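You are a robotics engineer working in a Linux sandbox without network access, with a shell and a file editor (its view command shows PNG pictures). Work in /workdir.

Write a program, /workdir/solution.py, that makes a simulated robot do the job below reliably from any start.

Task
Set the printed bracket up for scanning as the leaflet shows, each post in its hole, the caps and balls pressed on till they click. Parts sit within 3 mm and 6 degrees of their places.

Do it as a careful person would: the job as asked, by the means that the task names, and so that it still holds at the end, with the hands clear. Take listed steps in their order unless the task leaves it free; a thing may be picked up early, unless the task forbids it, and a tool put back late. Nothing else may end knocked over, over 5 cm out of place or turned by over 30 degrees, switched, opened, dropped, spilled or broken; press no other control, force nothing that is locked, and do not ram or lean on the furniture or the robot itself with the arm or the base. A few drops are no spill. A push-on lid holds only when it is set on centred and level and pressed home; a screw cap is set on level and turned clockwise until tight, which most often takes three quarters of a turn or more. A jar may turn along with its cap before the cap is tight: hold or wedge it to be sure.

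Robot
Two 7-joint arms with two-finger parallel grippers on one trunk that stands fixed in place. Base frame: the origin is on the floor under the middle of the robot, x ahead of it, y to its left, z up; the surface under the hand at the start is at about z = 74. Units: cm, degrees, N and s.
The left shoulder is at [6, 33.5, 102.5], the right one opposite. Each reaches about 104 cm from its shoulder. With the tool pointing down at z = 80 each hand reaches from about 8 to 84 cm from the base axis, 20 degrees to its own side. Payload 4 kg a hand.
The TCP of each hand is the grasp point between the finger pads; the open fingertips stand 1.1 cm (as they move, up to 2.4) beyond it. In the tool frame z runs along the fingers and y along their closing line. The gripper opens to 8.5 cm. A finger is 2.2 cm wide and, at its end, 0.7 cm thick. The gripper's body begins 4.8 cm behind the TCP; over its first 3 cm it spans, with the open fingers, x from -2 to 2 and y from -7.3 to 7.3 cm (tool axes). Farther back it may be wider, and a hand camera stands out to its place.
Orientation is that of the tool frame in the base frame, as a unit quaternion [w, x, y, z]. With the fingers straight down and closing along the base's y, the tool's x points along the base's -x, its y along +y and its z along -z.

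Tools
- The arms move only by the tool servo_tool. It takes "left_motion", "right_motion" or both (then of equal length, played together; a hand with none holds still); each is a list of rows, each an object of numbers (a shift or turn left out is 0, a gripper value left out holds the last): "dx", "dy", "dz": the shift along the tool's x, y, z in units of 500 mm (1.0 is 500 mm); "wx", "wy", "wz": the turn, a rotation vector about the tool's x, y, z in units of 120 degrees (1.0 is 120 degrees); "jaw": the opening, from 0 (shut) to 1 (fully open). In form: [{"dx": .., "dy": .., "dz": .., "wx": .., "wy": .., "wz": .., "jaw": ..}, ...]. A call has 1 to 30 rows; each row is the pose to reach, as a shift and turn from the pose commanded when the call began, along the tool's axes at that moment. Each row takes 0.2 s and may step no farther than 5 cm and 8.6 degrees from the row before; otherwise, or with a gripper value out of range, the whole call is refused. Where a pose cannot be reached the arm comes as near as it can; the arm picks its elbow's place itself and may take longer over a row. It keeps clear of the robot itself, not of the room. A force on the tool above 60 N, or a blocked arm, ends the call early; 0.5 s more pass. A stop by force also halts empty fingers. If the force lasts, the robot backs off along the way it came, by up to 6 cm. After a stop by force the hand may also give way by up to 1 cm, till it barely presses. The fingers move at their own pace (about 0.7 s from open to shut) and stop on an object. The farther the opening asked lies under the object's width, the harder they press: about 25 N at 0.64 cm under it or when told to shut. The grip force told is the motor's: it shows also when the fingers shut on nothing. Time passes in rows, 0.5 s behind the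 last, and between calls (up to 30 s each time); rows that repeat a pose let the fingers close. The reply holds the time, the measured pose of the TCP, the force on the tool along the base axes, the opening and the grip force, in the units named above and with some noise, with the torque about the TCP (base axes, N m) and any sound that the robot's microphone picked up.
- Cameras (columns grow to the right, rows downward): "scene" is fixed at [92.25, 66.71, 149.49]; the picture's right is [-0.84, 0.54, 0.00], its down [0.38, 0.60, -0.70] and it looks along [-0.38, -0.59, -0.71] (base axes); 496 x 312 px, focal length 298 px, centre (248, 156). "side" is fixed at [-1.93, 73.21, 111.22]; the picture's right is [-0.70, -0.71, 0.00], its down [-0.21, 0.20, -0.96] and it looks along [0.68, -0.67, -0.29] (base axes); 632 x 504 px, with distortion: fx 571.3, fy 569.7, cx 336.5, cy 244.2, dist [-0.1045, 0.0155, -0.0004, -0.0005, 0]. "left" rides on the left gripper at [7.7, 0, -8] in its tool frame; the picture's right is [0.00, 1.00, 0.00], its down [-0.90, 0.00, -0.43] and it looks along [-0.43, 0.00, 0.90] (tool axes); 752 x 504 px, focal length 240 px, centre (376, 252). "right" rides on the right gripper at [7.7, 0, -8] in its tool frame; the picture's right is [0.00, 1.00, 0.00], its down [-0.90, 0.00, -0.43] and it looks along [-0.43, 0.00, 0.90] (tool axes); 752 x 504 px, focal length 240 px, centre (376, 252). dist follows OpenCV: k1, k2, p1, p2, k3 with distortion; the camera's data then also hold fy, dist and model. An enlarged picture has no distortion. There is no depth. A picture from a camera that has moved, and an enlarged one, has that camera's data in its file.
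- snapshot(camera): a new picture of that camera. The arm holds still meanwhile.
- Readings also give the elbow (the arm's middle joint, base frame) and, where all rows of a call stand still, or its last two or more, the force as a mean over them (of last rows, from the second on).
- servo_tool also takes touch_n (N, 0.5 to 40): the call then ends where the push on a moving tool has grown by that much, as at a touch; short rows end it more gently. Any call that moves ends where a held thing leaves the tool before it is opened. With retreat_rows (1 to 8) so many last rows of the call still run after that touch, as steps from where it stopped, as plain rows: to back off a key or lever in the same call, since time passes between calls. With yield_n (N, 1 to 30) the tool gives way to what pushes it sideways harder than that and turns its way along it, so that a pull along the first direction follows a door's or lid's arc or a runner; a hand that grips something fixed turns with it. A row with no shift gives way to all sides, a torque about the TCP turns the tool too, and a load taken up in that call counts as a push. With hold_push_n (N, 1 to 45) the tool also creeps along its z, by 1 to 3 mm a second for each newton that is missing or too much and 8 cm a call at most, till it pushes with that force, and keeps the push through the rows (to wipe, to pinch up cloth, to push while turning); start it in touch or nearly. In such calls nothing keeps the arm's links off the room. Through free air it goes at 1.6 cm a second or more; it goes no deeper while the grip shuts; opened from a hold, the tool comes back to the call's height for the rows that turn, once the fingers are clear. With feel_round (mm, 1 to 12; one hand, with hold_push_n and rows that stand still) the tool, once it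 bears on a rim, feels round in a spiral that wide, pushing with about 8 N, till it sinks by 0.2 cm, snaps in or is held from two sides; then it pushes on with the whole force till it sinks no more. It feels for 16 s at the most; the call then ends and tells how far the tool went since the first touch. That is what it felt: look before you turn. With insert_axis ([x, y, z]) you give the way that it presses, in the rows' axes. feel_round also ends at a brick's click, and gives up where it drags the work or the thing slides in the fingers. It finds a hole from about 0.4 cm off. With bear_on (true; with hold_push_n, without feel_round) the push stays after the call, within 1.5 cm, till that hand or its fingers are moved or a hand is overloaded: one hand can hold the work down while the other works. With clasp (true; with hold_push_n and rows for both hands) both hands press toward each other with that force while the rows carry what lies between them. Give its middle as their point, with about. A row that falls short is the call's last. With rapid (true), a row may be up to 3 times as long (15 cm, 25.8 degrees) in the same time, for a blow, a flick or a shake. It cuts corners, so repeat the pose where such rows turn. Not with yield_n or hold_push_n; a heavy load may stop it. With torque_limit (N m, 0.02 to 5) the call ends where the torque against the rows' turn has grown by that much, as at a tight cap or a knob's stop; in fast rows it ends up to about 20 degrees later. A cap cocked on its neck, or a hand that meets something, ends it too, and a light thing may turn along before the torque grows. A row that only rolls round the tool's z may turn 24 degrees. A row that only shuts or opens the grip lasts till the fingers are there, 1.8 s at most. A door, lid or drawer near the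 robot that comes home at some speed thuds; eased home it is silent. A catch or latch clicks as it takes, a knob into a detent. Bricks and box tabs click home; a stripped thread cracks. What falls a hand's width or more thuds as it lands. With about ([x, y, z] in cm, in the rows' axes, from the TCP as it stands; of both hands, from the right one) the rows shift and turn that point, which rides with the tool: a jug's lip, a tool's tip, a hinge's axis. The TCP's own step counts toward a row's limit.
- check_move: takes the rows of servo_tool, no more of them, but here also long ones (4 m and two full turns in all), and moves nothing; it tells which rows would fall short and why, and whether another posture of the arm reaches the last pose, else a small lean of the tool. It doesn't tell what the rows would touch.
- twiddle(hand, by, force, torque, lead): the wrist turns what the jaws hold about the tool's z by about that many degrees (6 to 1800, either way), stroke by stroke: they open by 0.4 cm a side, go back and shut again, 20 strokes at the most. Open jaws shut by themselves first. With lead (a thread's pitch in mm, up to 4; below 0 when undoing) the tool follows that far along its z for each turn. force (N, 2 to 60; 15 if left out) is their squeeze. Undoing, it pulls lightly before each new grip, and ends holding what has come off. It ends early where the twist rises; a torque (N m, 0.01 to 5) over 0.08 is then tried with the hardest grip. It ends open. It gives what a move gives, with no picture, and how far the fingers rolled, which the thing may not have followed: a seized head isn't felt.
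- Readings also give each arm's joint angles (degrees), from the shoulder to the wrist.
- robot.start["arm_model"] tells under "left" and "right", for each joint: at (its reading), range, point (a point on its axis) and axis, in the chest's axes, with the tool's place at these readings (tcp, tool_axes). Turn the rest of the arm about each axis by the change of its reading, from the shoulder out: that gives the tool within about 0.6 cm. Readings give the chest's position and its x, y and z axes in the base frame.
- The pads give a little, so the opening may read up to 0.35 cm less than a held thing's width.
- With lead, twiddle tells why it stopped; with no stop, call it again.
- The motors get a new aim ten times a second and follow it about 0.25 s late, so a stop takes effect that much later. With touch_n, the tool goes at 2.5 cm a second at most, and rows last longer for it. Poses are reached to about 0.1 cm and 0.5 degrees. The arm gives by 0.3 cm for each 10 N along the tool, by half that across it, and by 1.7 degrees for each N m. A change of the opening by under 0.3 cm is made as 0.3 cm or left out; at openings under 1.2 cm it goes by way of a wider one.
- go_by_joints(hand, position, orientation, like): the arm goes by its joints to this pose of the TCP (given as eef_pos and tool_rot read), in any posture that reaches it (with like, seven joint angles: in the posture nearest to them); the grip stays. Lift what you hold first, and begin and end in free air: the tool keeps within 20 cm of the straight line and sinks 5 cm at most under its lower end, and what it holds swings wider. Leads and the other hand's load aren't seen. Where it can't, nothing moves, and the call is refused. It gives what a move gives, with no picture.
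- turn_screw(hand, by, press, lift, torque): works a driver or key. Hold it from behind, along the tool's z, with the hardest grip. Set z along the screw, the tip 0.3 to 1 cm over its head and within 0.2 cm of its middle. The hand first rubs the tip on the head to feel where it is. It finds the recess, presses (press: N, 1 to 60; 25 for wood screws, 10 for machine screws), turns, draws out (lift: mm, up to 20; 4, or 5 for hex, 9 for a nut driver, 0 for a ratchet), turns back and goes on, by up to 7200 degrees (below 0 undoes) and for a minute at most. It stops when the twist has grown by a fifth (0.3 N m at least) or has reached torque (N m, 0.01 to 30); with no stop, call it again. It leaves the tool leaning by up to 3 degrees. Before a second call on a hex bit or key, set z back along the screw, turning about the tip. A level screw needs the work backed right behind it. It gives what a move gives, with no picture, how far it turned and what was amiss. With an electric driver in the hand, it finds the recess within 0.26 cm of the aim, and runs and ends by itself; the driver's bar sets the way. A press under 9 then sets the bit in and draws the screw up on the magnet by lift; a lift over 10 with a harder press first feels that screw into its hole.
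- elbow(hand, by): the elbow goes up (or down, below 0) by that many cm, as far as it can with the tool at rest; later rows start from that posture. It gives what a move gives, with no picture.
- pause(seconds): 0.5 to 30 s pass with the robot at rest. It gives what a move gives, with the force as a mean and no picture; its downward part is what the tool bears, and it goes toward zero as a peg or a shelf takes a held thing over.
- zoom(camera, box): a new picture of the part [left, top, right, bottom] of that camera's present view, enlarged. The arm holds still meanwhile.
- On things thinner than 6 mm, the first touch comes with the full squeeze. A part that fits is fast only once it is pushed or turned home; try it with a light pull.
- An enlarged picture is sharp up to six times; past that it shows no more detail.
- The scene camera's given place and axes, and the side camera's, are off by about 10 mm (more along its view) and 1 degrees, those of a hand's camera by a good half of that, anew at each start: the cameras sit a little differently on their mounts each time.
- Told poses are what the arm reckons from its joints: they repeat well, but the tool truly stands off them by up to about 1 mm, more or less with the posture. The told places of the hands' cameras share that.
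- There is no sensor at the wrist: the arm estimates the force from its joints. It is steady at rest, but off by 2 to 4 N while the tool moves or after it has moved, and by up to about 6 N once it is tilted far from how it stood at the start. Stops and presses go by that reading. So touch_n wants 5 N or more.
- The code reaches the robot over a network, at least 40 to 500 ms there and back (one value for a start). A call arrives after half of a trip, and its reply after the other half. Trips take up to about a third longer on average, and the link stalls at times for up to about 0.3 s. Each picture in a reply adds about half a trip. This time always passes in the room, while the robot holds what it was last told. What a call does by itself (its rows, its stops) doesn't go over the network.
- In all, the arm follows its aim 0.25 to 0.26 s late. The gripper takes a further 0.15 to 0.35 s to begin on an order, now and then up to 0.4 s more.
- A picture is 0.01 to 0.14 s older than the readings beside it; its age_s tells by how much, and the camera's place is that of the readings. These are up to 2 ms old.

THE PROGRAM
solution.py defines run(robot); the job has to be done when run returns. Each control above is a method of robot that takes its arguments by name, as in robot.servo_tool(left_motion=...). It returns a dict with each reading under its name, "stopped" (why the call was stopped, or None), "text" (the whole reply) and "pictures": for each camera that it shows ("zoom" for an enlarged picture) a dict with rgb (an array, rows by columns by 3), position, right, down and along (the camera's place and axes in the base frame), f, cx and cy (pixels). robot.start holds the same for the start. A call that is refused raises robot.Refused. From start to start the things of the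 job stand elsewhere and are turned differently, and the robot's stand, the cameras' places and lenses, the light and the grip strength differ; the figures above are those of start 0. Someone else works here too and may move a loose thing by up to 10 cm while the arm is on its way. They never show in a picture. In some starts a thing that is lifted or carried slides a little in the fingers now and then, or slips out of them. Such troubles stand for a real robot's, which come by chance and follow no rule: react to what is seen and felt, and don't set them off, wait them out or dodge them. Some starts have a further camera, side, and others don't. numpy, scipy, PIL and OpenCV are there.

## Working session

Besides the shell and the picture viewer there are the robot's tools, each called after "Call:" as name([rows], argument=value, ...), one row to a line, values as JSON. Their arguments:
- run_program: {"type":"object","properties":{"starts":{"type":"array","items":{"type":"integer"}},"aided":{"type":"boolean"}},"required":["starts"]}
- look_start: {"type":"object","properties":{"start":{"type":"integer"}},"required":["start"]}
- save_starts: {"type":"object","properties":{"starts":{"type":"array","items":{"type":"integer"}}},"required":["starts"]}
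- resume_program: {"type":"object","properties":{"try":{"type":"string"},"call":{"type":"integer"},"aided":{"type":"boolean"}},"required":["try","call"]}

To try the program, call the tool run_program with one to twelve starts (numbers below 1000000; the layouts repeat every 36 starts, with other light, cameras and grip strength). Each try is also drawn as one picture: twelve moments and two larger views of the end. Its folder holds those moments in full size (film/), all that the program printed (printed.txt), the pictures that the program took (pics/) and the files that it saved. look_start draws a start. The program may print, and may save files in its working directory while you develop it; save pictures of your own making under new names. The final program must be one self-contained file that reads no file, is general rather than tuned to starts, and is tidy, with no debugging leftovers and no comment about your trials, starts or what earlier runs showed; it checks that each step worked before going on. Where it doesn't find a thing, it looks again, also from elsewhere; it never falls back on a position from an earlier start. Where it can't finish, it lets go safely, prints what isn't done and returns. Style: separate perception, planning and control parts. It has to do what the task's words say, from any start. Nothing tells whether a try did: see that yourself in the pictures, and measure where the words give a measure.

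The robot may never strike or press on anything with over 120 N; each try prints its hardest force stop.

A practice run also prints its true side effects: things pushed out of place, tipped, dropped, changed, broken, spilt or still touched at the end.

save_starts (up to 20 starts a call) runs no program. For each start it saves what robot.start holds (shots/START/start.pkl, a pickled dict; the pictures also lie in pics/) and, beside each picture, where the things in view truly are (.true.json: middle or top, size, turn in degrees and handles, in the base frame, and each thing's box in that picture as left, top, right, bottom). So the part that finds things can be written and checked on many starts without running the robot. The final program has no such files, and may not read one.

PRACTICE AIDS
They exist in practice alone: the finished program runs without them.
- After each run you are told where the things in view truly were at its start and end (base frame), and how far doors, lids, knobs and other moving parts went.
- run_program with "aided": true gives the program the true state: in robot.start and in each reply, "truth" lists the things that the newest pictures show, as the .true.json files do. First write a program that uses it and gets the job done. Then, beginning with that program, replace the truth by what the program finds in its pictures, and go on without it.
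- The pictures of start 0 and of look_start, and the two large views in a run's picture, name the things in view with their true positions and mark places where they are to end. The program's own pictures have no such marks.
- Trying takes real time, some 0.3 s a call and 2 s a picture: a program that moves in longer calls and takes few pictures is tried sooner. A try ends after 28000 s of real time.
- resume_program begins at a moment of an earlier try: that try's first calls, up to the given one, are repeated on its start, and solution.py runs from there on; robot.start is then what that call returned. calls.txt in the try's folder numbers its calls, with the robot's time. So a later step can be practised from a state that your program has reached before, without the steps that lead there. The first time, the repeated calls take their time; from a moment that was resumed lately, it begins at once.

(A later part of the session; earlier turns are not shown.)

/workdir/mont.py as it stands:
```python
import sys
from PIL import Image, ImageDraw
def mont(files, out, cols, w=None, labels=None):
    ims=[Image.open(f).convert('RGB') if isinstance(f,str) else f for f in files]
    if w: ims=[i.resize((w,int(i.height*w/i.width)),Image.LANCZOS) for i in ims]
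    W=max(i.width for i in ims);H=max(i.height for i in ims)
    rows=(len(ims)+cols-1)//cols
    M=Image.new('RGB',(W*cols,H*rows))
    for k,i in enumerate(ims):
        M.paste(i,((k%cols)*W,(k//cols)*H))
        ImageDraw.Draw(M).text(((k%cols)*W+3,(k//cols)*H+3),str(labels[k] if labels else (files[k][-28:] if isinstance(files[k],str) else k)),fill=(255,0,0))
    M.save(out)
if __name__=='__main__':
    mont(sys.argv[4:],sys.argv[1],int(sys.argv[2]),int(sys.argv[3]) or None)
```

```bash
mkdir -p /workdir/src; cd /workdir; cat > src/a_geometry.py <<'E'
"""Set a printed bracket up on a hole plate for scanning, as its leaflet shows.

The file has five parts: geometry, the things of the job, perception, planning
and control; the job itself stands at the end. Lengths are in cm, angles in
degrees, forces in N. A pose is a 4 x 4 matrix in the robot's base frame.
"""
from dataclasses import dataclass, field

import cv2
import numpy as np
from scipy.optimize import least_squares
from scipy.spatial.transform import Rotation

# =============================================================================
# Geometry
# =============================================================================

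X, Y, Z = np.eye(3)
DOWN = np.diag([-1.0, 1.0, -1.0])


def unit(v):
    return v / np.maximum(np.linalg.norm(v, axis=-1, keepdims=True), 1e-12)


def turn(axis, degrees):
    """Rotation matrix about an axis; an array of angles gives an array of matrices."""
    angle = np.radians(np.asarray(degrees, float))[..., None, None]
    k = np.cross(np.eye(3), unit(np.asarray(axis, float)))
    return np.eye(3) + np.sin(angle) * k + (1 - np.cos(angle)) * (k @ k)


def from_rotvec(degrees):
    return Rotation.from_rotvec(degrees, degrees=True).as_matrix()


def to_rotvec(matrix):
    return Rotation.from_matrix(matrix).as_rotvec(degrees=True)


def pose(position=(0, 0, 0), rotation=np.eye(3)):
    position, rotation = np.asarray(position, float), np.asarray(rotation, float)
    out = np.zeros(np.broadcast_shapes(position.shape[:-1], rotation.shape[:-2]) + (4, 4))
    out[..., :3, :3], out[..., :3, 3], out[..., 3, 3] = rotation, position, 1
    return out


def nudge(six):
    """The small pose made of a shift and a rotation vector."""
    return pose(six[:3], from_rotvec(six[3:6]))


def inverse(frame):
    back = np.swapaxes(frame[..., :3, :3], -1, -2)
    return pose(-(back @ frame[..., :3, 3:])[..., 0], back)


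def apply(frame, points):
    return np.asarray(points, float) @ frame[:3, :3].T + frame[:3, 3]


def shifted(frame, shift):
    out = np.array(frame)
    out[..., :3, 3] += shift
    return out


def angle_between(a, b):
    return np.degrees(np.arccos(np.clip(np.sum(unit(a) * unit(b), axis=-1), -1, 1)))


def heading(v):
    return np.degrees(np.arctan2(v[..., 1], v[..., 0]))


def wrap(degrees):
    return (degrees + 180) % 360 - 180


def swing(a, b):
    """The least rotation that takes direction a to direction b."""
    axis = np.cross(a, b)
    return turn(axis if np.linalg.norm(axis) > 1e-9 else np.cross(a, [0.3, 0.5, 0.8]), angle_between(a, b))


def tool_axes(yaw, pitch=0.0, roll=0.0):
    """Fingers down; at yaw 0 the camera is on the robot's side, and pitch lowers the camera."""
    return turn(Z, yaw) @ DOWN @ turn(Y, -np.asarray(pitch)) @ turn(X, roll)


def circle(radius, z=0.0, centre=(0, 0), count=32):
    a = np.linspace(0, 2 * np.pi, count, endpoint=False)
    return np.stack([centre[0] + radius * np.cos(a), centre[1] + radius * np.sin(a), np.full(count, z)], 1)
E
cat > kin.py <<'E'
class Kinematics:
    """One arm's joints, solved with the third joint (the elbow's swing) held still."""

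    def __init__(self, model, chest):
        self.at = np.array(model['at'], float)
        self.limits = np.array(model['range'], float)
        self.points = apply(chest, model['point'])
        self.axes = unit(np.array(model['axis']) @ chest[:3, :3].T)
        self.tool = chest @ pose(model['tcp'], Rotation.from_matrix(np.array(model['tool_axes']).T).as_matrix())
        self.shoulder = self.points[1]
        self.wrist_in_tool = apply(inverse(self.tool), self.points[5])
        roll, bend = turn(self.axes[4], -self.at[4]), turn(self.axes[5], -self.at[5])
        self.straight_wrist = roll @ bend @ turn(self.axes[6], -self.at[6]) @ self.tool[:3, :3]
        hinge = roll @ self.axes[5]
        self.wrist_basis = np.stack([np.cross(hinge, self.axes[4]), hinge, self.axes[4]], 1)
        self.last_sign = np.sign(roll @ bend @ self.axes[6] @ self.axes[4])

    def _upper_arm(self, q):
        frame = pose(np.zeros((len(q), 3)))
        points, axes = [], []
        for j in range(4):
            points.append(frame[:, :3, :3] @ self.points[j] + frame[:, :3, 3])
            axes.append(frame[:, :3, :3] @ self.axes[j])
            r = turn(self.axes[j], q[:, j] - self.at[j])
            frame = frame @ pose(self.points[j] - r @ self.points[j], r)
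        wrist = frame[:, :3, :3] @ self.points[5] + frame[:, :3, 3]
        return frame[:, :3, :3], wrist, points, axes

    def solve(self, tools, swing_angle):
        """Joint angles for an array of tool poses, and each one's margin to the limits in degrees."""
        tools = np.reshape(tools, (-1, 4, 4))
        goal = tools[:, :3, :3] @ self.wrist_in_tool + tools[:, :3, 3]
        q = np.tile([0.0, 45.0, swing_angle, 60.0, 0, 0, 0], (len(goal), 1))
        for _ in range(14):
            rotation, wrist, points, axes = self._upper_arm(q)
            jacobian = np.stack([np.cross(axes[j], wrist - points[j]) for j in (0, 1, 3)], 2)
            transposed = np.swapaxes(jacobian, 1, 2)
            step = np.linalg.solve(transposed @ jacobian + np.eye(3), transposed @ (goal - wrist)[..., None])[..., 0]
            q[:, [0, 1, 3]] += np.clip(np.degrees(step), -25, 25)
            q[:, 3] = np.maximum(q[:, 3], self.limits[3, 0])
        rotation, wrist, _, _ = self._upper_arm(q)
        m = np.swapaxes(rotation, 1, 2) @ tools[:, :3, :3] @ self.straight_wrist.T
        m = self.wrist_basis.T @ m @ self.wrist_basis
        q[:, 4] = np.degrees(np.arctan2(m[:, 1, 2], m[:, 0, 2]))
        q[:, 5] = np.degrees(np.arccos(np.clip(m[:, 2, 2], -1, 1)))
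        q[:, 6] = self.last_sign * np.degrees(np.arctan2(m[:, 2, 1], -m[:, 2, 0]))
        margin = np.minimum(q - self.limits[:, 0], self.limits[:, 1] - q).min(1)
        margin = np.minimum(margin, q[:, 5] - 10)
        return q, np.where(np.linalg.norm(goal - wrist, axis=1) < 0.2, margin, -99.0)
E
cat src/a_geometry.py kin.py > /tmp/k.py; cat >> /tmp/k.py <<'E'
import pickle
np.set_printoptions(precision=1,suppress=True,linewidth=200)
for s in (0,1,2,5):
  d=pickle.load(open(f'shots/{s}/start.pkl','rb'))
  for h in ('left','right'):
    K=Kinematics(d['arm_model'][h],pose(d['chest position'],np.array(d['chest axes']).T))
    q=d[h+'_tool_rot'];T=pose(d[h+'_eef_pos'],Rotation.from_quat([*q[1:],q[0]]).as_matrix())
    print(K.solve(T,d[h+'_joint angles'][2]),d[h+'_joint angles'],K.wrist_in_tool)
print(tool_axes(0,20))
for x in range(70,84):
    print(x,K.solve(pose([x,-33.5,76.5],tool_axes(180)),-30))
E
python3 /tmp/k.py
```

```text
(array([[ -1.6,  21.6, -23.8,  78.9,   8.6,  81.3, 157.9]]), array([17.1])) [-1.6, 21.6, -23.8, 78.8, 8.6, 81.4, 158.0] [ -0.   0. -31.]
(array([[-15.3,  31.2, -49.8,  85.5,  24.2,  74.5, 143. ]]), array([32.])) [-15.2, 31.3, -49.8, 85.4, 24.2, 74.5, 143.0] [ -0.  -0. -31.]
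(array([[ -2.3,  31.8, -39.6,  76.8,  20. ,  78.4, 143.2]]), array([31.8])) [-2.3, 31.8, -39.6, 76.8, 20.1, 78.4, 143.1] [ -0.    0.  -30.9]
(array([[-22. ,  33.4, -59.5,  87.3,  29.2,  76.2, 139.7]]), array([35.3])) [-22.0, 33.4, -59.5, 87.2, 29.3, 76.2, 139.6] [ -0.  -0. -31.]
(array([[  11.1,   15. ,   32.5,   84.9,   -8. ,   82.6, -158.5]]), array([16.5])) [11.2, 14.9, 32.5, 84.9, -8.0, 82.6, -158.5] [ -0.   0. -31.]
(array([[  9.8,  35.6, -31.4,  69.3,  18. ,  79.7, 140.5]]), array([34.5])) [9.8, 35.6, -31.4, 69.2, 18.0, 79.7, 140.6] [ -0.  -0. -31.]
(array([[ -2.6,  22.6, -44.2,  84.5,  15.8,  79.3, 137.5]]), array([37.5])) [-2.5, 22.6, -44.2, 84.5, 15.9, 79.3, 137.5] [ -0.    0.  -30.9]
(array([[-23.6,  31.9, -63.3,  81.4,  28.4,  83.8, 141. ]]), array([33.2])) [-23.7, 31.9, -63.3, 81.3, 28.3, 83.8, 141.1] [ -0.  -0. -31.]
[[-0.9  0.   0.3]
 [ 0.   1.   0. ]
 [-0.3  0.  -0.9]]
70 (array([[-12.5,  64.4, -30. ,  58.3,  30.1,  64. , -15.8]]), array([53.]))
71 (array([[-11.8,  65.7, -30. ,  55. ,  30. ,  65.7, -14.9]]), array([51.3]))
72 (array([[-11.1,  67.1, -30. ,  51.5,  29.9,  67.5, -13.9]]), array([49.5]))
73 (array([[-10.4,  68.5, -30. ,  47.8,  29.8,  69.5, -12.9]]), array([45.8]))
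74 (array([[ -9.6,  70.1, -30. ,  43.8,  29.7,  71.5, -11.8]]), array([41.8]))
75 (array([[ -8.7,  71.8, -30. ,  39.4,  29.6,  73.7, -10.6]]), array([37.4]))
76 (array([[ -7.7,  73.7, -30. ,  34.4,  29.6,  76.2,  -9.3]]), array([32.4]))
77 (array([[ -6.5,  75.8, -30. ,  28.8,  29.6,  79.1,  -7.7]]), array([26.8]))
78 (array([[ -5. ,  78.5, -30. ,  21.7,  29.6,  82.6,  -5.8]]), array([19.7]))
79 (array([[ -2.7,  82.5, -30. ,  11.1,  29.7,  87.9,  -2.8]]), array([9.1]))
80 (array([[  2.3,  91.2, -30. ,   2. ,  30. ,  87.1,  -3.3]]), array([-99.]))
81 (array([[-11.3,  76.4, -30. ,  27. ,  29.6,  80.1,  -2. ]]), array([-99.]))
82 (array([[-11.4,  85. , -30. ,  27. ,  31.6,  71.7,  -2.5]]), array([-99.]))
83 (array([[ 19.2, 110.9, -30. ,   2. ,  30.4,  67.3, -20.3]]), array([-99.]))
```

```bash
cd /workdir; cat > arm0.py <<'E'
import pickle,time
np.set_printoptions(precision=2,suppress=True,linewidth=200)
def q2R(q): return Rotation.from_quat([q[1],q[2],q[3],q[0]]).as_matrix()
def blend(a,b,extra=0,step=4.,astep=7.5):
    ya,yb=heading(a[:3,1]),heading(b[:3,1])
    dy=wrap(yb-ya)+extra
    Sa,Sb=turn(Z,-ya)@a[:3,:3],turn(Z,-yb)@b[:3,:3]
    w=to_rotvec(Sa.T@Sb)
    n=int(max(1,np.ceil(np.linalg.norm(b[:3,3]-a[:3,3])/step),np.ceil((abs(dy)+np.linalg.norm(w))/astep)))
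    s=np.arange(1,n+1)/n
    return pose(a[:3,3]+s[:,None]*(b[:3,3]-a[:3,3]),turn(Z,ya+dy*s)@Sa@from_rotvec(s[:,None]*w))
class Arm:
    def __init__(s,robot,h):
        s.r=robot;s.h=h;s.last=robot.start
        s.K=Kinematics(robot.start['arm_model'][h],pose(robot.start['chest position'],np.array(robot.start['chest axes']).T))
    @property
    def T(s): return pose(s.last[s.h+'_eef_pos'],q2R(s.last[s.h+'_tool_rot']))
    @property
    def q(s): return np.array(s.last[s.h+'_joint angles'])
    def play(s,P,jaw=None,**kw):
        P=list(P)
        while P:
            c,P=P[:30],P[30:];I=inverse(s.T);rows=[]
            for T in c:
                D=I@T;r=dict(zip(('dx','dy','dz','wx','wy','wz'),map(float,[*D[:3,3]/50,*to_rotvec(D[:3,:3])/120])))
                if jaw is not None:r['jaw']=jaw
                rows.append(r)
            s.last=s.r.servo_tool(**{s.h+'_motion':rows},**kw)
            if s.last['stopped']:break
        return s.last
    def go(s,T,jaw=None,hold=1,step=4.,**kw):
        best=None
        for e in (0,-360,360):
            P=blend(s.T,T,e,step);q,m=s.K.solve(P,s.q[2])
            j=np.abs(np.diff(np.r_[s.q[6],q[:,6]])).max()
            sc=min(m.min(),5)-(100 if j>60 else 0)-len(P)*.01
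            if best is None or sc>best[0]:best=sc,P,q
        if best[0]<0: print('bad path',best[0]);return None
        r=s.play(list(best[1])+[T]*hold,jaw,**kw)
        s.pred=best[2][-1]
        return r
def proj(pic,P):
    d=np.array(P,float)-pic['position'];z=d@pic['along']
    return np.stack([d@pic['right']/z*pic['f']+pic['cx'],d@pic['down']/z*pic['f']+pic['cy']],-1)
E
cat > e3.py <<'E'
def run(robot):
    L=Arm(robot,'left');R=Arm(robot,'right')
    log=[]
    DC={'left':[-0.289,-0.525,1.239],'right':[-0.107,-0.68,1.06]}
    def shot(A,P,size,tag):
        T=A.T;c=apply(T,[7.68,0,-7.94]);ax=T[:3,:3]@np.array([[0,1,0],[-.9032,0,-.4292],[-.4292,0,.9032]]).T
        c=c+ax@DC[A.h]
        u,v=proj(dict(position=c,right=ax[:,0],down=ax[:,1],along=ax[:,2],f=240.4,cx=376,cy=252),P);s=max(42,size/np.linalg.norm(P-c)*240)
        z=robot.zoom(camera=A.h,box=[float(max(0,u-1.5*s)),float(max(0,v-s)),float(min(752,u+1.5*s)),float(min(504,v+s))])
        p=z['pictures']['zoom']
        print('   mount',apply(inverse(T),p['position']),T[:3,:3].T@p['along']*100)
        log.append((tag,A.h,A.last,p))
    def view(A,P,yaw,pitch,dist,size,tag,off=25):
        Rt=tool_axes(yaw,pitch);P=np.array(P,float)
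        dirn=Rt@np.array([-np.sin(np.radians(off)),0,np.cos(np.radians(off))])
        T=pose(P-dirn*dist-Rt@np.array([7.7,0,-8]),Rt)
        if np.linalg.norm(T[:2,3]-A.T[:2,3])>3:
            A.go(shifted(A.T,Z*max(0,92-A.T[2,3])));A.go(shifted(T,Z*max(0,92-T[2,3])))
        r=A.go(T,hold=2)
        if r is None: return
        print(tag,A.h,yaw,pitch,'err',(A.T-T)[:3,3],A.q,A.pred-A.q,r['stopped'],T[:3,3])
        shot(A,P,size,tag)
    R.go(pose([40,-40,102],tool_axes(0)))
    for tag,P in (('rest',[43.1,19.5,76.1]),('clamp',[39.9,6.3,77]),('cap',[59.1,45.1,74.8])):
        view(L,P,30,0,17,3,tag,0)
        view(L,P,30,35,22,3.5,tag,35)
    P=[86.6,34.3,75.7]
    view(L,P,180,-45,24,7.5,'bracket',20)
    view(L,P,0,35,28,7.5,'bracket',30)
    view(L,P,150,-50,24,7.5,'bracket',30)
    L.go(pose([50,35,100],tool_axes(0)))
    for tag,P,yaw in (('drum',[47.4,-45.3,75.9],-60),('ball',[48.2,-26,75.3],-60)):
        view(R,P,yaw,0,20,3,tag,0)
        view(R,P,yaw,35,24,3.5,tag,35)
    view(R,[65.9,-31.2,76.5],-60,0,22,3.5,'short',0)
    view(R,[65.9,-31.2,76.5],-90,35,24,3.5,'short',35)
    view(R,[56.8,-29,79],0,35,28,7,'long',35)
    view(R,[56.3,-24.4,83],0,35,22,3,'long',35)
    view(R,[56.8,-30,76],0,0,26,7,'long',0)
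    view(R,[69.8,-22.2,75],-60,0,22,6,'strap',0)
    # gripper seen from the other hand
    R.go(pose([50,-20,100],tool_axes(0)))
    R.go(pose([55,-12,96],tool_axes(-90)))
    L.go(pose([55,14,96],tool_axes(-90+360,60)))
    for yaw in (-90,0):
        R.go(pose([55,-12,96],tool_axes(yaw)))
        for jaw in ((1,.5,.25,0) if yaw==-90 else (.25,)):
            R.go(R.T,jaw=jaw,hold=6)
            shot(L,np.array([55,-12,101.]),12,'grip')
            log.append(('other','right',R.last,None))
    # touch the table
    for jaw in (0,.25,.5,1):
        R.go(pose([36,-35,90],tool_axes(0)),jaw=jaw)
        R.go(pose([36,-35,77.6],tool_axes(0)),jaw=jaw)
        r=R.go(pose([36,-35,74],tool_axes(0)),step=.15,touch_n=6)
        print(jaw,r['stopped'],r['right_eef_pos'],r['right_ft_force'],r['right_width'])
        r=robot.pause(seconds=1);print('   ',r['right_eef_pos'],r['right_ft_force']);R.last=r
        if jaw==0: print(r['text'])
    R.go(pose([36,-35,90],tool_axes(0)),jaw=jaw)
    pickle.dump(log,open('log.pkl','wb'))
E
cat src/a_geometry.py kin.py arm0.py e3.py > solution.py
```

```text
(no output)
```

Call:
run_program(starts=[0])

```text
start 0: the program crashed; ended at 111 s after 64 calls; force stops 0; side effects: none; picture: runs/006_start0/film.png
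truly, at the start (base frame, cm): hole plate middle [62.9, -1.2, 75.0], turned -94.0 degrees; rest post middle [68.7, 47.0, 76.1], turned -120.0 degrees; rest post middle [87.3, 21.6, 76.1], turned -54.0 degrees; rest post middle [43.1, 19.5, 76.1], turned 137.0 degrees; clamp post middle [39.9, 6.3, 76.9], turned 137.0 degrees; clamp post middle [69.2, 32.3, 76.9], turned 14.0 degrees; printed bracket middle [86.6, 34.3, 75.7], turned -109.0 degrees; clamp strap middle [69.8, -22.2, 74.5], turned 125.0 degrees; long stem middle [56.3, -24.4, 79.2], turned -84.0 degrees; long stem middle [57.2, -33.5, 79.2], turned -84.0 degrees; short stem middle [65.9, -31.2, 76.5], turned -167.0 degrees; target drum middle [47.4, -45.3, 75.9], turned -125.0 degrees; clamp cap middle [64.8, 17.3, 74.8], turned -154.0 degrees; clamp cap middle [59.1, 45.1, 74.8], turned -146.0 degrees; reference ball middle [48.2, -26.0, 75.3], turned -151.0 degrees; reference ball middle [52.5, -18.4, 75.3], turned -79.0 degrees
truly, at the end (base frame, cm): hole plate middle [62.9, -1.2, 75.0], turned -94.0 degrees; rest post middle [68.7, 47.0, 76.1], turned -120.0 degrees; rest post middle [87.3, 21.6, 76.1], turned -54.0 degrees; rest post middle [43.1, 19.5, 76.1], turned 137.0 degrees; clamp post middle [39.9, 6.3, 76.9], turned 137.0 degrees; clamp post middle [69.2, 32.3, 76.9], turned 14.0 degrees; printed bracket middle [86.6, 34.3, 75.7], turned -109.0 degrees; clamp strap middle [69.8, -22.2, 74.5], turned 125.0 degrees; long stem middle [56.3, -24.4, 79.2], turned -84.0 degrees; long stem middle [57.2, -33.5, 79.2], turned -84.0 degrees; short stem middle [65.9, -31.2, 76.5], turned -167.0 degrees; target drum middle [47.4, -45.3, 75.9], turned -125.0 degrees; clamp cap middle [64.8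, 17.3, 74.8], turned -154.0 degrees; clamp cap middle [59.1, 45.1, 74.8], turned -146.0 degrees; reference ball middle [48.2, -26.0, 75.3], turned -151.0 degrees; reference ball middle [52.5, -18.4, 75.3], turned -79.0 degrees
-0.2   0.79  0.3  -0.49] None [ 51.25 -51.97  87.9 ]
   mount [ 7.78  0.03 -7.92] [-43.03  -0.    90.27]
drum right -60 35 err [ 0.04 -0.01 -0.  ] [ 35.2  32.8  12.  134.7  72.7  30.   25.6] [-6.66 -0.33 -8.6  -0.2   2.19  4.42 -2.33] None [ 41.57 -35.21  81.97]
   mount [ 7.81  0.02 -7.99] [-43.     0.13  90.29]
ball right -60 0 err [-0.01 -0.    0.09] [-12.7  33.  -19.1  98.   12.7  51.1 108.5] [-0.19  0.17 -0.6  -0.04  0.99  0.14 -0.99] None [ 52.05 -32.67  87.3 ]
   mount [ 7.81  0.05 -7.88] [-43.06  -0.1   90.26]
ball right -60 35 err [-0.02 -0.05  0.01] [ 43.3  41.5  -9.  110.1  48.9  55.4  31.1] [-2.19  0.25 -3.3   0.22  2.01  1.27 -2.08] None [ 42.37 -15.91  81.37]
   mount [ 7.82 -0.01 -7.97] [-43.06   0.15  90.25]
short right -60 0 err [0.01 0.05 0.02] [-12.1  53.8 -21.   50.1  17.2  78.3 115.9] [-0.13  0.13 -0.1  -0.28  0.07  0.38  0.01] None [ 69.75 -37.87  90.5 ]
   mount [ 7.77  0.02 -7.89] [-43.01  -0.08  90.28]
short right -90 35 err [-0.05  0.   -0.01] [27.3 65.9 -0.1 46.1 30.6 86.6 55.6] [ 0.09 -0.13  0.1   0.19  0.08 -0.21 -0.08] None [ 65.9  -19.54  82.57]
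   mount [ 7.81 -0.03 -7.96] [-43.     0.06  90.28]
bad path -2.0185191558198907
bad path -7.57809526094383
long right 0 35 err [-0.02  0.04  0.  ] [ 10.3  17.5 -12.5 139.9 122.9  18.7  39.3] [ 7.47 -0.54  9.4   0.47  6.88 -2.35 -6.99] None [ 46.52 -24.4   88.39]
   mount [ 7.74  0.12 -7.92] [-42.95  -0.01  90.31]
bad path -101.49498894822464
bad path -101.49498894822464
strap right -60 0 err [-0.05 -0.    0.05] [ -0.7  60.7 -14.8  36.4  12.7  83.6 111.9] [-0.42  0.54 -2.1  -0.73  2.15  0.76 -0.61] None [ 73.65 -28.87  89.  ]
   mount [ 7.82  0.05 -7.89] [-43.2   -0.02  90.19]
bad path -0.7813554513012735
Traceback (most recent call last):
  File "solution.py", line 235, in run
    shot(L,np.array([55,-12,101.]),12,'grip')
    ~~~~^^^^^^^^^^^^^^^^^^^^^^^^^^^^^^^^^^^^^
  File "solution.py", line 195, in shot
    z=robot.zoom(camera=A.h,box=[float(max(0,u-1.5*s)),float(max(0,v-s)),float(min(752,u+1.5*s)),float(min(504,v+s))])
Refused: -1209.1552199637676 is not a number from 0 to 752
```

```bash
cd /workdir; cat runs/006_start0/printed.txt
```

```text
bad path -4.668531156569241
rest left 30 0 err [-0.02 -0.03 -0.01] [  2.3  33.3 -14.7 102.   11.2  46.1 127.5] [-5.93  1.46 -9.1  -0.31  7.01  1.27 -6.33] None [49.77 23.35 85.1 ]
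   mount [ 7.67  0.09 -7.94] [-42.97  -0.03  90.3 ]
rest left 30 35 err [0.03 0.01 0.  ] [ 81.7  35.1  24.2 133.9  57.1  25.6  33.9] [-4.39 -0.77 -6.2   0.05  4.62  3.   -4.87] None [34.63 14.61 81.49]
   mount [ 7.72  0.1  -7.94] [-42.99   0.21  90.29]
clamp left 30 0 err [ 0.04 -0.03  0.01] [ 21.4  34.  -11.9  97.8   8.7  49.2 113.1] [-0.34 -0.04 -0.5   0.12  0.42 -0.1  -0.47] None [46.57 10.15 86.  ]
   mount [ 7.67  0.11 -7.95] [-42.86  -0.03  90.35]
clamp left 30 35 err [ 0.01  0.08 -0.06] [ 85.2  39.3  13.3 112.5  37.6  45.   45.3] [-1.35 -0.23 -1.9  -0.18  1.1   0.73 -1.14] None [31.43  1.41 82.39]
   mount [ 7.75  0.09 -7.93] [-42.95   0.1   90.31]
cap left 30 0 err [-0.04 -0.01  0.03] [-13.3  52.4   3.7  62.7  -3.   65.1 166.8] [ 0.36  0.04  0.9   0.   -1.03 -0.1   0.68] None [65.77 48.95 83.8 ]
   mount [ 7.68  0.1  -7.97] [-42.82  -0.01  90.37]
cap left 30 35 err [0.03 0.03 0.05] [  44.4   51.2   61.   137.5 -134.    31.2  -86.7] [ -9.26  -8.36 -16.1   -0.76 -22.68  -9.    25.85] None [50.63 40.21 80.19]
   mount [ 7.73  0.08 -7.92] [-43.02   0.23  90.27]
bad path -3.470966377285881
bad path -107.4188562066862
bad path -8.60342615458734
bad path -2.7943299638296595
bad path -3.786858607109379
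bad path -8.60342615458734
bad path -102.85430644126548
bad path -102.94750336361477
bad path -102.99074868696854
drum right -60 0 err [-0.03  0.06 -0.01] [-40.8  37.8 -29.3  91.2  21.3  56.7 124.8] [-1.03  0.34 -1.4  -0.2   0.79  0.3  -0.49] None [ 51.25 -51.97  87.9 ]
   mount [ 7.78  0.03 -7.92] [-43.03  -0.    90.27]
drum right -60 35 err [ 0.04 -0.01 -0.  ] [ 35.2  32.8  12.  134.7  72.7  30.   25.6] [-6.66 -0.33 -8.6  -0.2   2.19  4.42 -2.33] None [ 41.57 -35.21  81.97]
   mount [ 7.81  0.02 -7.99] [-43.     0.13  90.29]
ball right -60 0 err [-0.01 -0.    0.09] [-12.7  33.  -19.1  98.   12.7  51.1 108.5] [-0.19  0.17 -0.6  -0.04  0.99  0.14 -0.99] None [ 52.05 -32.67  87.3 ]
   mount [ 7.81  0.05 -7.88] [-43.06  -0.1   90.26]
ball right -60 35 err [-0.02 -0.05  0.01] [ 43.3  41.5  -9.  110.1  48.9  55.4  31.1] [-2.19  0.25 -3.3   0.22  2.01  1.27 -2.08] None [ 42.37 -15.91  81.37]
   mount [ 7.82 -0.01 -7.97] [-43.06   0.15  90.25]
short right -60 0 err [0.01 0.05 0.02] [-12.1  53.8 -21.   50.1  17.2  78.3 115.9] [-0.13  0.13 -0.1  -0.28  0.07  0.38  0.01] None [ 69.75 -37.87  90.5 ]
   mount [ 7.77  0.02 -7.89] [-43.01  -0.08  90.28]
short right -90 35 err [-0.05  0.   -0.01] [27.3 65.9 -0.1 46.1 30.6 86.6 55.6] [ 0.09 -0.13  0.1   0.19  0.08 -0.21 -0.08] None [ 65.9  -19.54  82.57]
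   mount [ 7.81 -0.03 -7.96] [-43.     0.06  90.28]
bad path -2.0185191558198907
bad path -7.57809526094383
long right 0 35 err [-0.02  0.04  0.  ] [ 10.3  17.5 -12.5 139.9 122.9  18.7  39.3] [ 7.47 -0.54  9.4   0.47  6.88 -2.35 -6.99] None [ 46.52 -24.4   88.39]
   mount [ 7.74  0.12 -7.92] [-42.95  -0.01  90.31]
bad path -101.49498894822464
bad path -101.49498894822464
strap right -60 0 err [-0.05 -0.    0.05] [ -0.7  60.7 -14.8  36.4  12.7  83.6 111.9] [-0.42  0.54 -2.1  -0.73  2.15  0.76 -0.61] None [ 73.65 -28.87  89.  ]
   mount [ 7.82  0.05 -7.89] [-43.2   -0.02  90.19]
bad path -0.7813554513012735
Traceback (most recent call last):
  File "solution.py", line 235, in run
    shot(L,np.array([55,-12,101.]),12,'grip')
    ~~~~^^^^^^^^^^^^^^^^^^^^^^^^^^^^^^^^^^^^^
  File "solution.py", line 195, in shot
    z=robot.zoom(camera=A.h,box=[float(max(0,u-1.5*s)),float(max(0,v-s)),float(min(752,u+1.5*s)),float(min(504,v+s))])
Refused: -1209.1552199637676 is not a number from 0 to 752
```

```bash
cd /workdir; cat >> arm0.py <<'E'
def jgo(A,T):
    best=None
    for j3 in (-60,-45,-30,-15,0,15,30,45,60):
        q,m=A.K.solve(T,j3);sc=min(m[0],25)-abs(j3)*.1
        if best is None or sc>best[0]:best=sc,q[0],m[0]
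    if best[2]<3: print('unreachable',T[:3,3],best);return None
    x,y,z,w=Rotation.from_matrix(T[:3,:3]).as_quat()
    t0=A.last['t'];q0=A.q;w0=time.time()
    try: A.last=A.r.go_by_joints(hand=A.h,position=T[:3,3].tolist(),orientation=[w,x,y,z],like=best[1].tolist())
    except A.r.Refused as e: print('refused',e);return None
    print('  jgo',A.last['stopped'],'dt',round(A.last['t']-t0,1),'real',round(time.time()-w0,1),'maxdq',np.abs(A.q-q0).max().round(),'dq',A.q-best[1],'err',(A.T-T)[:3,3],to_rotvec(T[:3,:3].T@A.T[:3,:3]))
    A.pred=best[1]
    return A.last
E
python3 - <<'E'
s=open('/workdir/e3.py').read()
s=s.replace("A.go(shifted(A.T,Z*max(0,92-A.T[2,3])));A.go(shifted(T,Z*max(0,92-T[2,3])))","A.go(shifted(A.T,Z*max(0,94-A.T[2,3])))\n        if jgo(A,shifted(T,Z*max(0,94-T[2,3]))) is None: return")
s=s.replace("L.go(pose([50,35,100],tool_axes(0)))","L.go(shifted(L.T,Z*5));jgo(L,pose([50,35,100],tool_axes(0)))")
s=s.replace("R.go(pose([50,-20,100],tool_axes(0)))\n    R.go(pose([55,-12,96],tool_axes(-90)))\n    L.go(pose([55,14,96],tool_axes(-90+360,60)))","R.go(shifted(R.T,Z*5));jgo(R,pose([55,-12,96],tool_axes(-90)))\n    jgo(L,pose([55,10,104],tool_axes(-90,60)));print(R.last['text'])")
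s=s.replace("R.go(pose([55,-12,96],tool_axes(yaw)))","jgo(R,pose([55,-12,96],tool_axes(yaw)))")
s=s.replace("    # touch","    pickle.dump(log,open('log.pkl','wb'))\n    jgo(R,pose([36,-35,94],tool_axes(0)))\n    # touch")
s=s.replace("        z=robot.zoom","        u=np.clip(u,20,730);v=np.clip(v,20,480)\n        z=robot.zoom")
s=s.replace("P=[86.6,34.3,75.7]\n    view(L,P,180,-45,24,7.5,'bracket',20)","P=[86.6,34.3,75.7]\n    view(L,P,180,-50,24,7.5,'bracket',40)")
s=s.replace("view(L,P,150,-50,24,7.5,'bracket',30)","view(L,P,180,-30,20,7.5,'bracket',45)")
s=s.replace("R.go(pose([40,-40,102],tool_axes(0)))","jgo(R,pose([40,-40,102],tool_axes(0)))")
open('/workdir/e3.py','w').write(s)
E
cat src/a_geometry.py kin.py arm0.py e3.py > solution.py
```

```text
(no output)
```

Call:
run_program(starts=[0])

```text
start 0: the program ran to its end; ended at 270 s after 108 calls; force stops 0; side effects: none; picture: runs/007_start0/film.png
truly, at the start (base frame, cm): hole plate middle [62.9, -1.2, 75.0], turned -94.0 degrees; rest post middle [68.7, 47.0, 76.1], turned -120.0 degrees; rest post middle [87.3, 21.6, 76.1], turned -54.0 degrees; rest post middle [43.1, 19.5, 76.1], turned 137.0 degrees; clamp post middle [39.9, 6.3, 76.9], turned 137.0 degrees; clamp post middle [69.2, 32.3, 76.9], turned 14.0 degrees; printed bracket middle [86.6, 34.3, 75.7], turned -109.0 degrees; clamp strap middle [69.8, -22.2, 74.5], turned 125.0 degrees; long stem middle [56.3, -24.4, 79.2], turned -84.0 degrees; long stem middle [57.2, -33.5, 79.2], turned -84.0 degrees; short stem middle [65.9, -31.2, 76.5], turned -167.0 degrees; target drum middle [47.4, -45.3, 75.9], turned -125.0 degrees; clamp cap middle [64.8, 17.3, 74.8], turned -154.0 degrees; clamp cap middle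 [59.1, 45.1, 74.8], turned -146.0 degrees; reference ball middle [48.2, -26.0, 75.3], turned -151.0 degrees; reference ball middle [52.5, -18.4, 75.3], turned -79.0 degrees
truly, at the end (base frame, cm): hole plate middle [62.9, -1.2, 75.0], turned -94.0 degrees; rest post middle [68.7, 47.0, 76.1], turned -120.0 degrees; rest post middle [87.3, 21.6, 76.1], turned -54.0 degrees; rest post middle [43.1, 19.5, 76.1], turned 137.0 degrees; clamp post middle [39.9, 6.3, 76.9], turned 137.0 degrees; clamp post middle [69.2, 32.3, 76.9], turned 14.0 degrees; printed bracket middle [86.6, 34.3, 75.7], turned -109.0 degrees; clamp strap middle [69.8, -22.2, 74.5], turned 125.0 degrees; long stem middle [56.3, -24.4, 79.2], turned -84.0 degrees; long stem middle [57.2, -33.5, 79.2], turned -84.0 degrees; short stem middle [65.9, -31.2, 76.5], turned -167.0 degrees; target drum middle [47.4, -45.3, 75.9], turned -125.0 degrees; clamp cap middle [64.8, 17.3, 74.8], turned -154.0 degrees; clamp cap middle [59.1, 45.1, 74.8], turned -146.0 degrees; reference ball middle [48.2, -26.0, 75.3], turned -151.0 degrees; reference ball middle [52.5, -18.4, 75.3], turned -79.0 degrees
.48]
chest axes: [[1.0, 0.0, 0.0], [0.0, 1.0, 0.0], [0.0, 0.0, 1.0]]
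  jgo None dt 6.7 real 1.8 maxdq 2.0 dq [-0.33  0.2  -0.9  -0.24  0.79  0.14 -0.84] err [ 0.02 -0.04 -0.01] [-0.16 -0.32  0.16]
   mount [ 7.8  -0.01 -8.05] [-43.18   0.2   90.2 ]
   mount [ 7.8  -0.01 -8.05] [-43.19   0.2   90.2 ]
   mount [ 7.8  -0.01 -8.05] [-43.19   0.2   90.2 ]
   mount [ 7.79 -0.01 -8.04] [-43.19   0.2   90.2 ]
  jgo None dt 5.4 real 6.1 maxdq 83.0 dq [-0.6   0.1  -1.    0.11  0.63 -0.17 -0.39] err [ 0.   -0.06 -0.02] [ 0.   -0.11 -0.11]
   mount [ 7.8  -0.01 -8.05] [-43.18   0.2   90.2 ]
  jgo None dt 16.8 real 16.1 maxdq 312.0 dq [ 0.41 -0.02  0.3   0.12 -0.08 -0.16 -0.11] err [ 0.05  0.03 -0.01] [ 0.   -0.11  0.11]
0 stopped in row 11 (right hand): the force on the tool changed by as much as was asked; the commanded pose now lies on the row's line, as far along as the tool got [36.06, -34.96, 76.38] [-1.7, -1.2, 1.0] 0.0
    [36.06, -34.97, 76.38] [-1.9, -1.6, 0.4]
t: 242.2
left_eef_pos: [55.0, 10.0, 103.99]
left_tool_rot: [0.352, 0.614, 0.612, -0.353]
left_ft_force: [-0.3, -2.3, -1.4]
left_mean force: [-0.25, -2.29, -1.4]
left_ft_torque: [0.04, -0.18, -0.03]
left_width: 8.52
left_grip_force: 0.0
left_joint angles: [-4.5, 33.8, 0.1, 91.0, -62.3, 76.8, -57.2]
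left_elbow: [29.32, 35.41, 137.49]
right_eef_pos: [36.06, -34.97, 76.38]
right_tool_rot: [0.003, -0.001, 1.0, 0.002]
right_ft_force: [-1.9, -1.6, 0.4]
right_mean force: [-1.8, -1.58, 0.38]
right_ft_torque: [0.24, -0.13, 0.1]
right_width: 0.0
right_grip_force: 20.2
right_joint angles: [17.9, 35.0, 29.8, 134.8, -51.9, 21.5, -122.8]
right_elbow: [29.41, -26.1, 136.8]
chest position: [0.01, 0.02, 102.48]
chest axes: [[1.0, 0.0, 0.0], [0.0, 1.0, 0.0], [0.0, 0.0, 1.0]]
0.25 stopped in row 11 (right hand): the force on the tool changed by as much as was asked; the commanded pose now lies on the row's line, as far along as the tool got [36.01, -34.97, 76.4] [-0.2, 0.8, -0.2] 2.09
    [36.02, -34.99, 76.4] [-0.3, 0.3, -0.7]
0.5 stopped in row 11 (right hand): the force on the tool changed by as much as was asked; the commanded pose now lies on the row's line, as far along as the tool got [36.0, -35.07, 76.2] [0.6, 0.1, 0.5] 4.27
    [36.0, -35.07, 76.2] [0.4, 0.1, 0.2]
1 stopped in row 20 (right hand): the force on the tool changed by as much as was asked; the commanded pose now lies on the row's line, as far along as the tool got [35.99, -35.04, 75.05] [0.6, -0.8, 0.7] 8.52
    [36.0, -35.05, 75.05] [0.6, -0.9, 0.0]
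```

```bash
cd /workdir; grep -v mount runs/007_start0/printed.txt | cut -c1-220
```

```text
  jgo None dt 15.9 real 13.9 maxdq 300.0 dq [-2.16 -0.6  -3.1   0.03  0.89 -0.23 -0.85] err [-0.01 -0.02 -0.02] [ 0.11  0.   -0.23]
  jgo None dt 17.8 real 2.4 maxdq 22.0 dq [-1.31  0.26 -1.9  -0.2   0.91  0.24 -1.01] err [-0.03 -0.05 -0.06] [-0.17  0.19 -0.13]
rest left 30 0 err [0.06 0.04 0.01] [ 10.4  32.3  -2.6 102.1   2.   45.6 136. ] [ 0.61 -0.05  0.7   0.18 -0.59 -0.1   0.41] None [49.77 23.35 85.1 ]
  jgo None dt 5.1 real 5.2 maxdq 83.0 dq [-2.77  0.04 -3.2  -0.17  0.53  0.69 -0.44] err [-0.   -0.04  0.04] [0.   0.06 0.12]
rest left 30 35 err [-0.05  0.06 -0.02] [ 67.2  33.6   4.4 133.6  67.5  35.5  22.9] [-5.74  0.21 -7.6  -0.23  2.42  3.98 -2.68] None [34.63 14.61 81.49]
  jgo None dt 4.3 real 4.0 maxdq 66.0 dq [-2.07  0.28 -3.   -0.24  1.61  0.36 -1.55] err [-0.05 -0.01 -0.01] [-0.17  0.19 -0.13]
clamp left 30 0 err [0.06 0.02 0.05] [ 27.9  33.1  -1.9  98.3   1.4  48.4 119.9] [-0.63  0.11 -1.1  -0.12  0.78  0.26 -1.1 ] None [46.57 10.15 86.  ]
  jgo None dt 4.3 real 4.3 maxdq 67.0 dq [ 0.5  -0.1   1.   -0.01 -0.57 -0.3   0.73] err [-0.03 -0.03  0.02] [-0.09  0.28  0.03]
clamp left 30 35 err [ 0.13  0.03 -0.03] [ 77.7  38.9   2.9 112.   44.2  49.   39.2] [-1.1  -0.02 -1.9   0.03  1.08  0.81 -1.2 ] None [31.43  1.41 82.39]
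  jgo None dt 5.7 real 6.3 maxdq 106.0 dq [ 0.21 -0.12  0.6   0.08 -0.38 -0.14  0.13] err [-0.01 -0.01 -0.05] [-0.11 -0.03 -0.13]
cap left 30 0 err [0.   0.01 0.04] [-32.6  59.6 -43.3  61.5  38.4  71.8 143.3] [-0.27  0.37 -1.1  -0.02  1.08  0.47 -0.6 ] None [65.77 48.95 83.8 ]
  jgo None dt 4.2 real 3.7 maxdq 74.0 dq [ 0.91 -0.2   1.   -0.11 -0.64 -0.06  0.34] err [-0.01 -0.05  0.02] [-0.18  0.02 -0.09]
cap left 30 35 err [ 0.07 -0.02 -0.01] [-19.3  40.5 -30.1 134.9 123.   42.7  30.7] [ 1.05 -0.37  1.1  -0.08 -0.34 -0.45 -0.26] None [50.63 40.21 80.19]
  jgo None dt 8.5 real 7.9 maxdq 151.0 dq [ 1.13 -1.43  3.1  -0.21 -1.48 -1.92 -0.56] err [ 0.06 -0.02 -0.03] [ 0.21 -0.1   0.1 ]
bracket left 180 -50 err [-0.07  0.05  0.06] [-29.6  62.5 -55.2  84.9 113.7  33.1 -80.2] [-0.26  1.03 -1.7  -0.13  0.48  1.77  0.87] None [83.61 34.3  88.29]
  jgo None dt 10.8 real 10.3 maxdq 197.0 dq [ 0.57 -0.43  1.   -0.2  -0.68 -0.5   0.1 ] err [ 0.03 -0.04 -0.04] [-0.14 -0.02 -0.07]
bracket left 0 35 err [-0.09  0.02  0.05] [-30.4  51.9 -48.9  96.5  87.7  31.6 112.5] [ -3.99   5.41 -10.1   -0.28   5.75   8.5   -0.71] None [72.12 34.3  85.4 ]
  jgo None dt 7.3 real 7.2 maxdq 127.0 dq [-0.15  0.19 -0.6  -0.38  0.83  0.49 -0.43] err [-0.02 -0.01 -0.03] [ 0.22 -0.2   0.06]
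bracket left 180 -30 err [-0.02 -0.06 -0.  ] [-1.4 63.8 -0.8 44.9  0.  41.1  1.2] [ 0.05  0.17  0.2  -0.49 -0.14  0.53  0.12] None [89.11 34.3  84.24]
  jgo None dt 8.7 real 8.7 maxdq 154.0 dq [ 0.03 -0.11 -0.3   0.02  0.41 -0.19 -0.13] err [-0.01 -0.01 -0.02] [-0.23  0.    0.23]
  jgo None dt 15.9 real 15.3 maxdq 299.0 dq [-1.14  0.08 -2.   -0.18  1.09  0.1  -1.13] err [-0.02  0.02  0.03] [ 0.1  -0.06  0.1 ]
drum right -60 0 err [0.03 0.04 0.01] [-23.4  34.2  -0.9  91.7   0.7  54.2 142.1] [-0.84 -0.   -1.1   0.05  0.7  -0.13 -0.36] None [ 51.25 -51.97  87.9 ]
  jgo None dt 5.2 real 5.0 maxdq 84.0 dq [-1.27  0.39 -1.4  -0.63 -0.32  0.71  0.27] err [ 0.01  0.02 -0.02] [ 0.47  0.2  -0.03]
drum right -60 35 err [-0.04 -0.02 -0.05] [ 29.9  32.5   5.1 134.8  75.5  33.4  22.6] [-4.98  0.08 -6.5  -0.44  0.49  3.54 -0.47] None [ 41.57 -35.21  81.97]
  jgo None dt 4.0 real 3.6 maxdq 61.0 dq [-1.5   0.13 -2.4  -0.02  1.39 -0.01 -1.58] err [-0.03 -0.   -0.03] [ 0.1  -0.06  0.26]
ball right -60 0 err [0.05 0.04 0.05] [ -1.5  31.5  -2.8  98.3   2.1  50.2 118. ] [ 0.08 -0.05  0.4   0.13 -0.46 -0.05  0.3 ] None [ 52.05 -32.67  87.3 ]
  jgo None dt 4.4 real 4.1 maxdq 70.0 dq [-0.46 -0.05 -0.8   0.11  0.46 -0.01 -0.57] err [ 0.02  0.02 -0.02] [-0.31 -0.02  0.11]
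ball right -60 35 err [-0.07 -0.03  0.05] [ 50.2  40.7   1.2 110.4  42.6  50.9  36.8] [-1.19  0.1  -2.    0.24  1.84  0.57 -1.9 ] None [ 42.37 -15.91  81.37]
  jgo None dt 4.6 real 4.4 maxdq 74.0 dq [-0.27  0.14 -0.9  -0.38  0.79  0.34 -0.5 ] err [ 0.   -0.    0.01] [ 0.1  -0.06  0.16]
short right -60 0 err [ 0.01 -0.   -0.02] [ -5.   52.1  -1.3  50.5   1.   77.2 124.3] [ 0.13  0.09  0.4  -0.13 -0.26  0.25 -0.16] None [ 69.75 -37.87  90.5 ]
  jgo None dt 3.8 real 3.7 maxdq 57.0 dq [ 0.07  0.17  0.2  -0.37 -0.13  0.18  0.32] err [0.03 0.01 0.06] [-0.05 -0.08 -0.15]
short right -90 35 err [-0.04  0.04 -0.06] [32.2 65.8 14.1 46.8 18.5 83.8 60.8] [ 0.33  0.15  1.1  -0.09 -0.73  0.05  0.46] None [ 65.9  -19.54  82.57]
unreachable [ 41.38 -29.    94.  ] (np.float64(-2.584189620447898), array([ 12.28,  -1.02,   0.  , 144.26,  71.42,   7.42,  98.6 ]), np.float64(-2.584189620447898))
  jgo None dt 5.2 real 5.4 maxdq 95.0 dq [ 0.69 -0.18  0.8  -0.14 -0.91 -0.28  0.79] err [-0.03  0.04  0.04] [-0.07  0.09  0.14]
long right 0 35 err [ 0.06 -0.04 -0.1 ] [-15.7  24.4 -46.3 139.3 110.5  32.6  53.2] [ 1.09 -1.05  2.1   0.06  0.53 -1.78 -0.54] None [ 46.52 -24.4   88.39]
  jgo None dt 4.2 real 4.2 maxdq 72.0 dq [ 0.55 -0.74  2.    0.05 -1.71 -0.82  0.89] err [-0.02  0.06  0.02] [-0.11  0.   -0.11]
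long right 0 0 err [ 0.08 -0.03 -0.06] [-20.3  53.9 -57.9  62.2  43.5  83.9 151.4] [-0.07 -0.11 -0.1   0.08 -0.02  0.15 -0.06] None [ 64.5 -30.   94. ]
  jgo None dt 3.4 real 3.7 maxdq 56.0 dq [-0.34 -0.12 -1.6   0.33  1.29 -0.31 -0.33] err [-0.02  0.03  0.01] [-0.1   0.06 -0.1 ]
strap right -60 0 err [ 0.01 -0.08 -0.06] [  2.7  60.2  -1.9  36.3   1.6  83.4 116.2] [ 0.21  0.02  0.3  -0.22 -0.19  0.31 -0.08] None [ 73.65 -28.87  89.  ]
  jgo None dt 3.4 real 3.3 maxdq 49.0 dq [ 1.17 -0.    1.6   0.06 -0.71 -0.06  0.36] err [-0.04 -0.02 -0.04] [-0.16 -0.32  0.16]
  jgo None dt 91.0 real 5.6 maxdq 96.0 dq [ 0.02  0.06  0.1  -0.15  0.2   0.08 -0.04] err [0.02 0.   0.01] [0.15 0.2  0.1 ]
t: 192.8
left_eef_pos: [50.0, 35.0, 99.97]
left_tool_rot: [0.0, 0.002, 1.0, 0.002]
left_ft_force: [1.3, 0.8, -0.7]
left_ft_torque: [-0.14, 0.02, -0.06]
left_width: 8.52
left_grip_force: 0.0
left_joint angles: [36.4, 27.9, 59.7, 91.6, -24.5, 74.8, -152.9]
left_elbow: [22.8, 21.69, 139.39]
right_eef_pos: [54.96, -12.02, 95.96]
right_tool_rot: [0.003, 0.708, 0.706, -0.001]
right_ft_force: [-0.9, 0.8, 0.0]
right_ft_torque: [-0.09, -0.12, 0.0]
right_width: 8.52
right_grip_force: 0.0
right_joint angles: [24.2, 34.1, 1.6, 75.2, -0.7, 70.7, 67.3]
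right_elbow: [27.8, -23.8, 137.3]
chest position: [0.01, 0.02, 102.48]
chest axes: [[1.0, 0.0, 0.0], [0.0, 1.0, 0.0], [0.0, 0.0, 1.0]]
  jgo None dt 6.7 real 1.8 maxdq 2.0 dq [-0.33  0.2  -0.9  -0.24  0.79  0.14 -0.84] err [ 0.02 -0.04 -0.01] [-0.16 -0.32  0.16]
  jgo None dt 5.4 real 6.1 maxdq 83.0 dq [-0.6   0.1  -1.    0.11  0.63 -0.17 -0.39] err [ 0.   -0.06 -0.02] [ 0.   -0.11 -0.11]
  jgo None dt 16.8 real 16.1 maxdq 312.0 dq [ 0.41 -0.02  0.3   0.12 -0.08 -0.16 -0.11] err [ 0.05  0.03 -0.01] [ 0.   -0.11  0.11]
0 stopped in row 11 (right hand): the force on the tool changed by as much as was asked; the commanded pose now lies on the row's line, as far along as the tool got [36.06, -34.96, 76.38] [-1.7, -1.2, 1.0] 0.0
    [36.06, -34.97, 76.38] [-1.9, -1.6, 0.4]
t: 242.2
left_eef_pos: [55.0, 10.0, 103.99]
left_tool_rot: [0.352, 0.614, 0.612, -0.353]
left_ft_force: [-0.3, -2.3, -1.4]
left_mean force: [-0.25, -2.29, -1.4]
left_ft_torque: [0.04, -0.18, -0.03]
left_width: 8.52
left_grip_force: 0.0
left_joint angles: [-4.5, 33.8, 0.1, 91.0, -62.3, 76.8, -57.2]
left_elbow: [29.32, 35.41, 137.49]
right_eef_pos: [36.06, -34.97, 76.38]
right_tool_rot: [0.003, -0.001, 1.0, 0.002]
right_ft_force: [-1.9, -1.6, 0.4]
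right_mean force: [-1.8, -1.58, 0.38]
right_ft_torque: [0.24, -0.13, 0.1]
right_width: 0.0
right_grip_force: 20.2
right_joint angles: [17.9, 35.0, 29.8, 134.8, -51.9, 21.5, -122.8]
right_elbow: [29.41, -26.1, 136.8]
chest position: [0.01, 0.02, 102.48]
chest axes: [[1.0, 0.0, 0.0], [0.0, 1.0, 0.0], [0.0, 0.0, 1.0]]
0.25 stopped in row 11 (right hand): the force on the tool changed by as much as was asked; the commanded pose now lies on the row's line, as far along as the tool got [36.01, -34.97, 76.4] [-0.2, 0.8, -0.2] 2.09
    [36.02, -34.99, 76.4] [-0.3, 0.3, -0.7]
0.5 stopped in row 11 (right hand): the force on the tool changed by as much as was asked; the commanded pose now lies on the row's line, as far along as the tool got [36.0, -35.07, 76.2] [0.6, 0.1, 0.5] 4.27
    [36.0, -35.07, 76.2] [0.4, 0.1, 0.2]
1 stopped in row 20 (right hand): the force on the tool changed by as much as was asked; the commanded pose now lies on the row's line, as far along as the tool got [35.99, -35.04, 75.05] [0.6, -0.8, 0.7] 8.52
    [36.0, -35.05, 75.05] [0.6, -0.9, 0.0]
```

```bash
cd /workdir; python3 - <<'E'
import pickle,numpy as np
from PIL import Image
from mont import mont
log=pickle.load(open('runs/007_start0/log.pkl','rb'))
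ims=[(f'{i} {t}',Image.fromarray(p['rgb'])) for i,(t,h,r,p) in enumerate(log) if p is not None]
mont([b for a,b in ims[:18]],'v/a.png',5,400,[a for a,b in ims[:18]])
mont([b for a,b in ims[18:]],'v/b.png',3,600,[a for a,b in ims[18:]])
E
```

```text
(no output)
```

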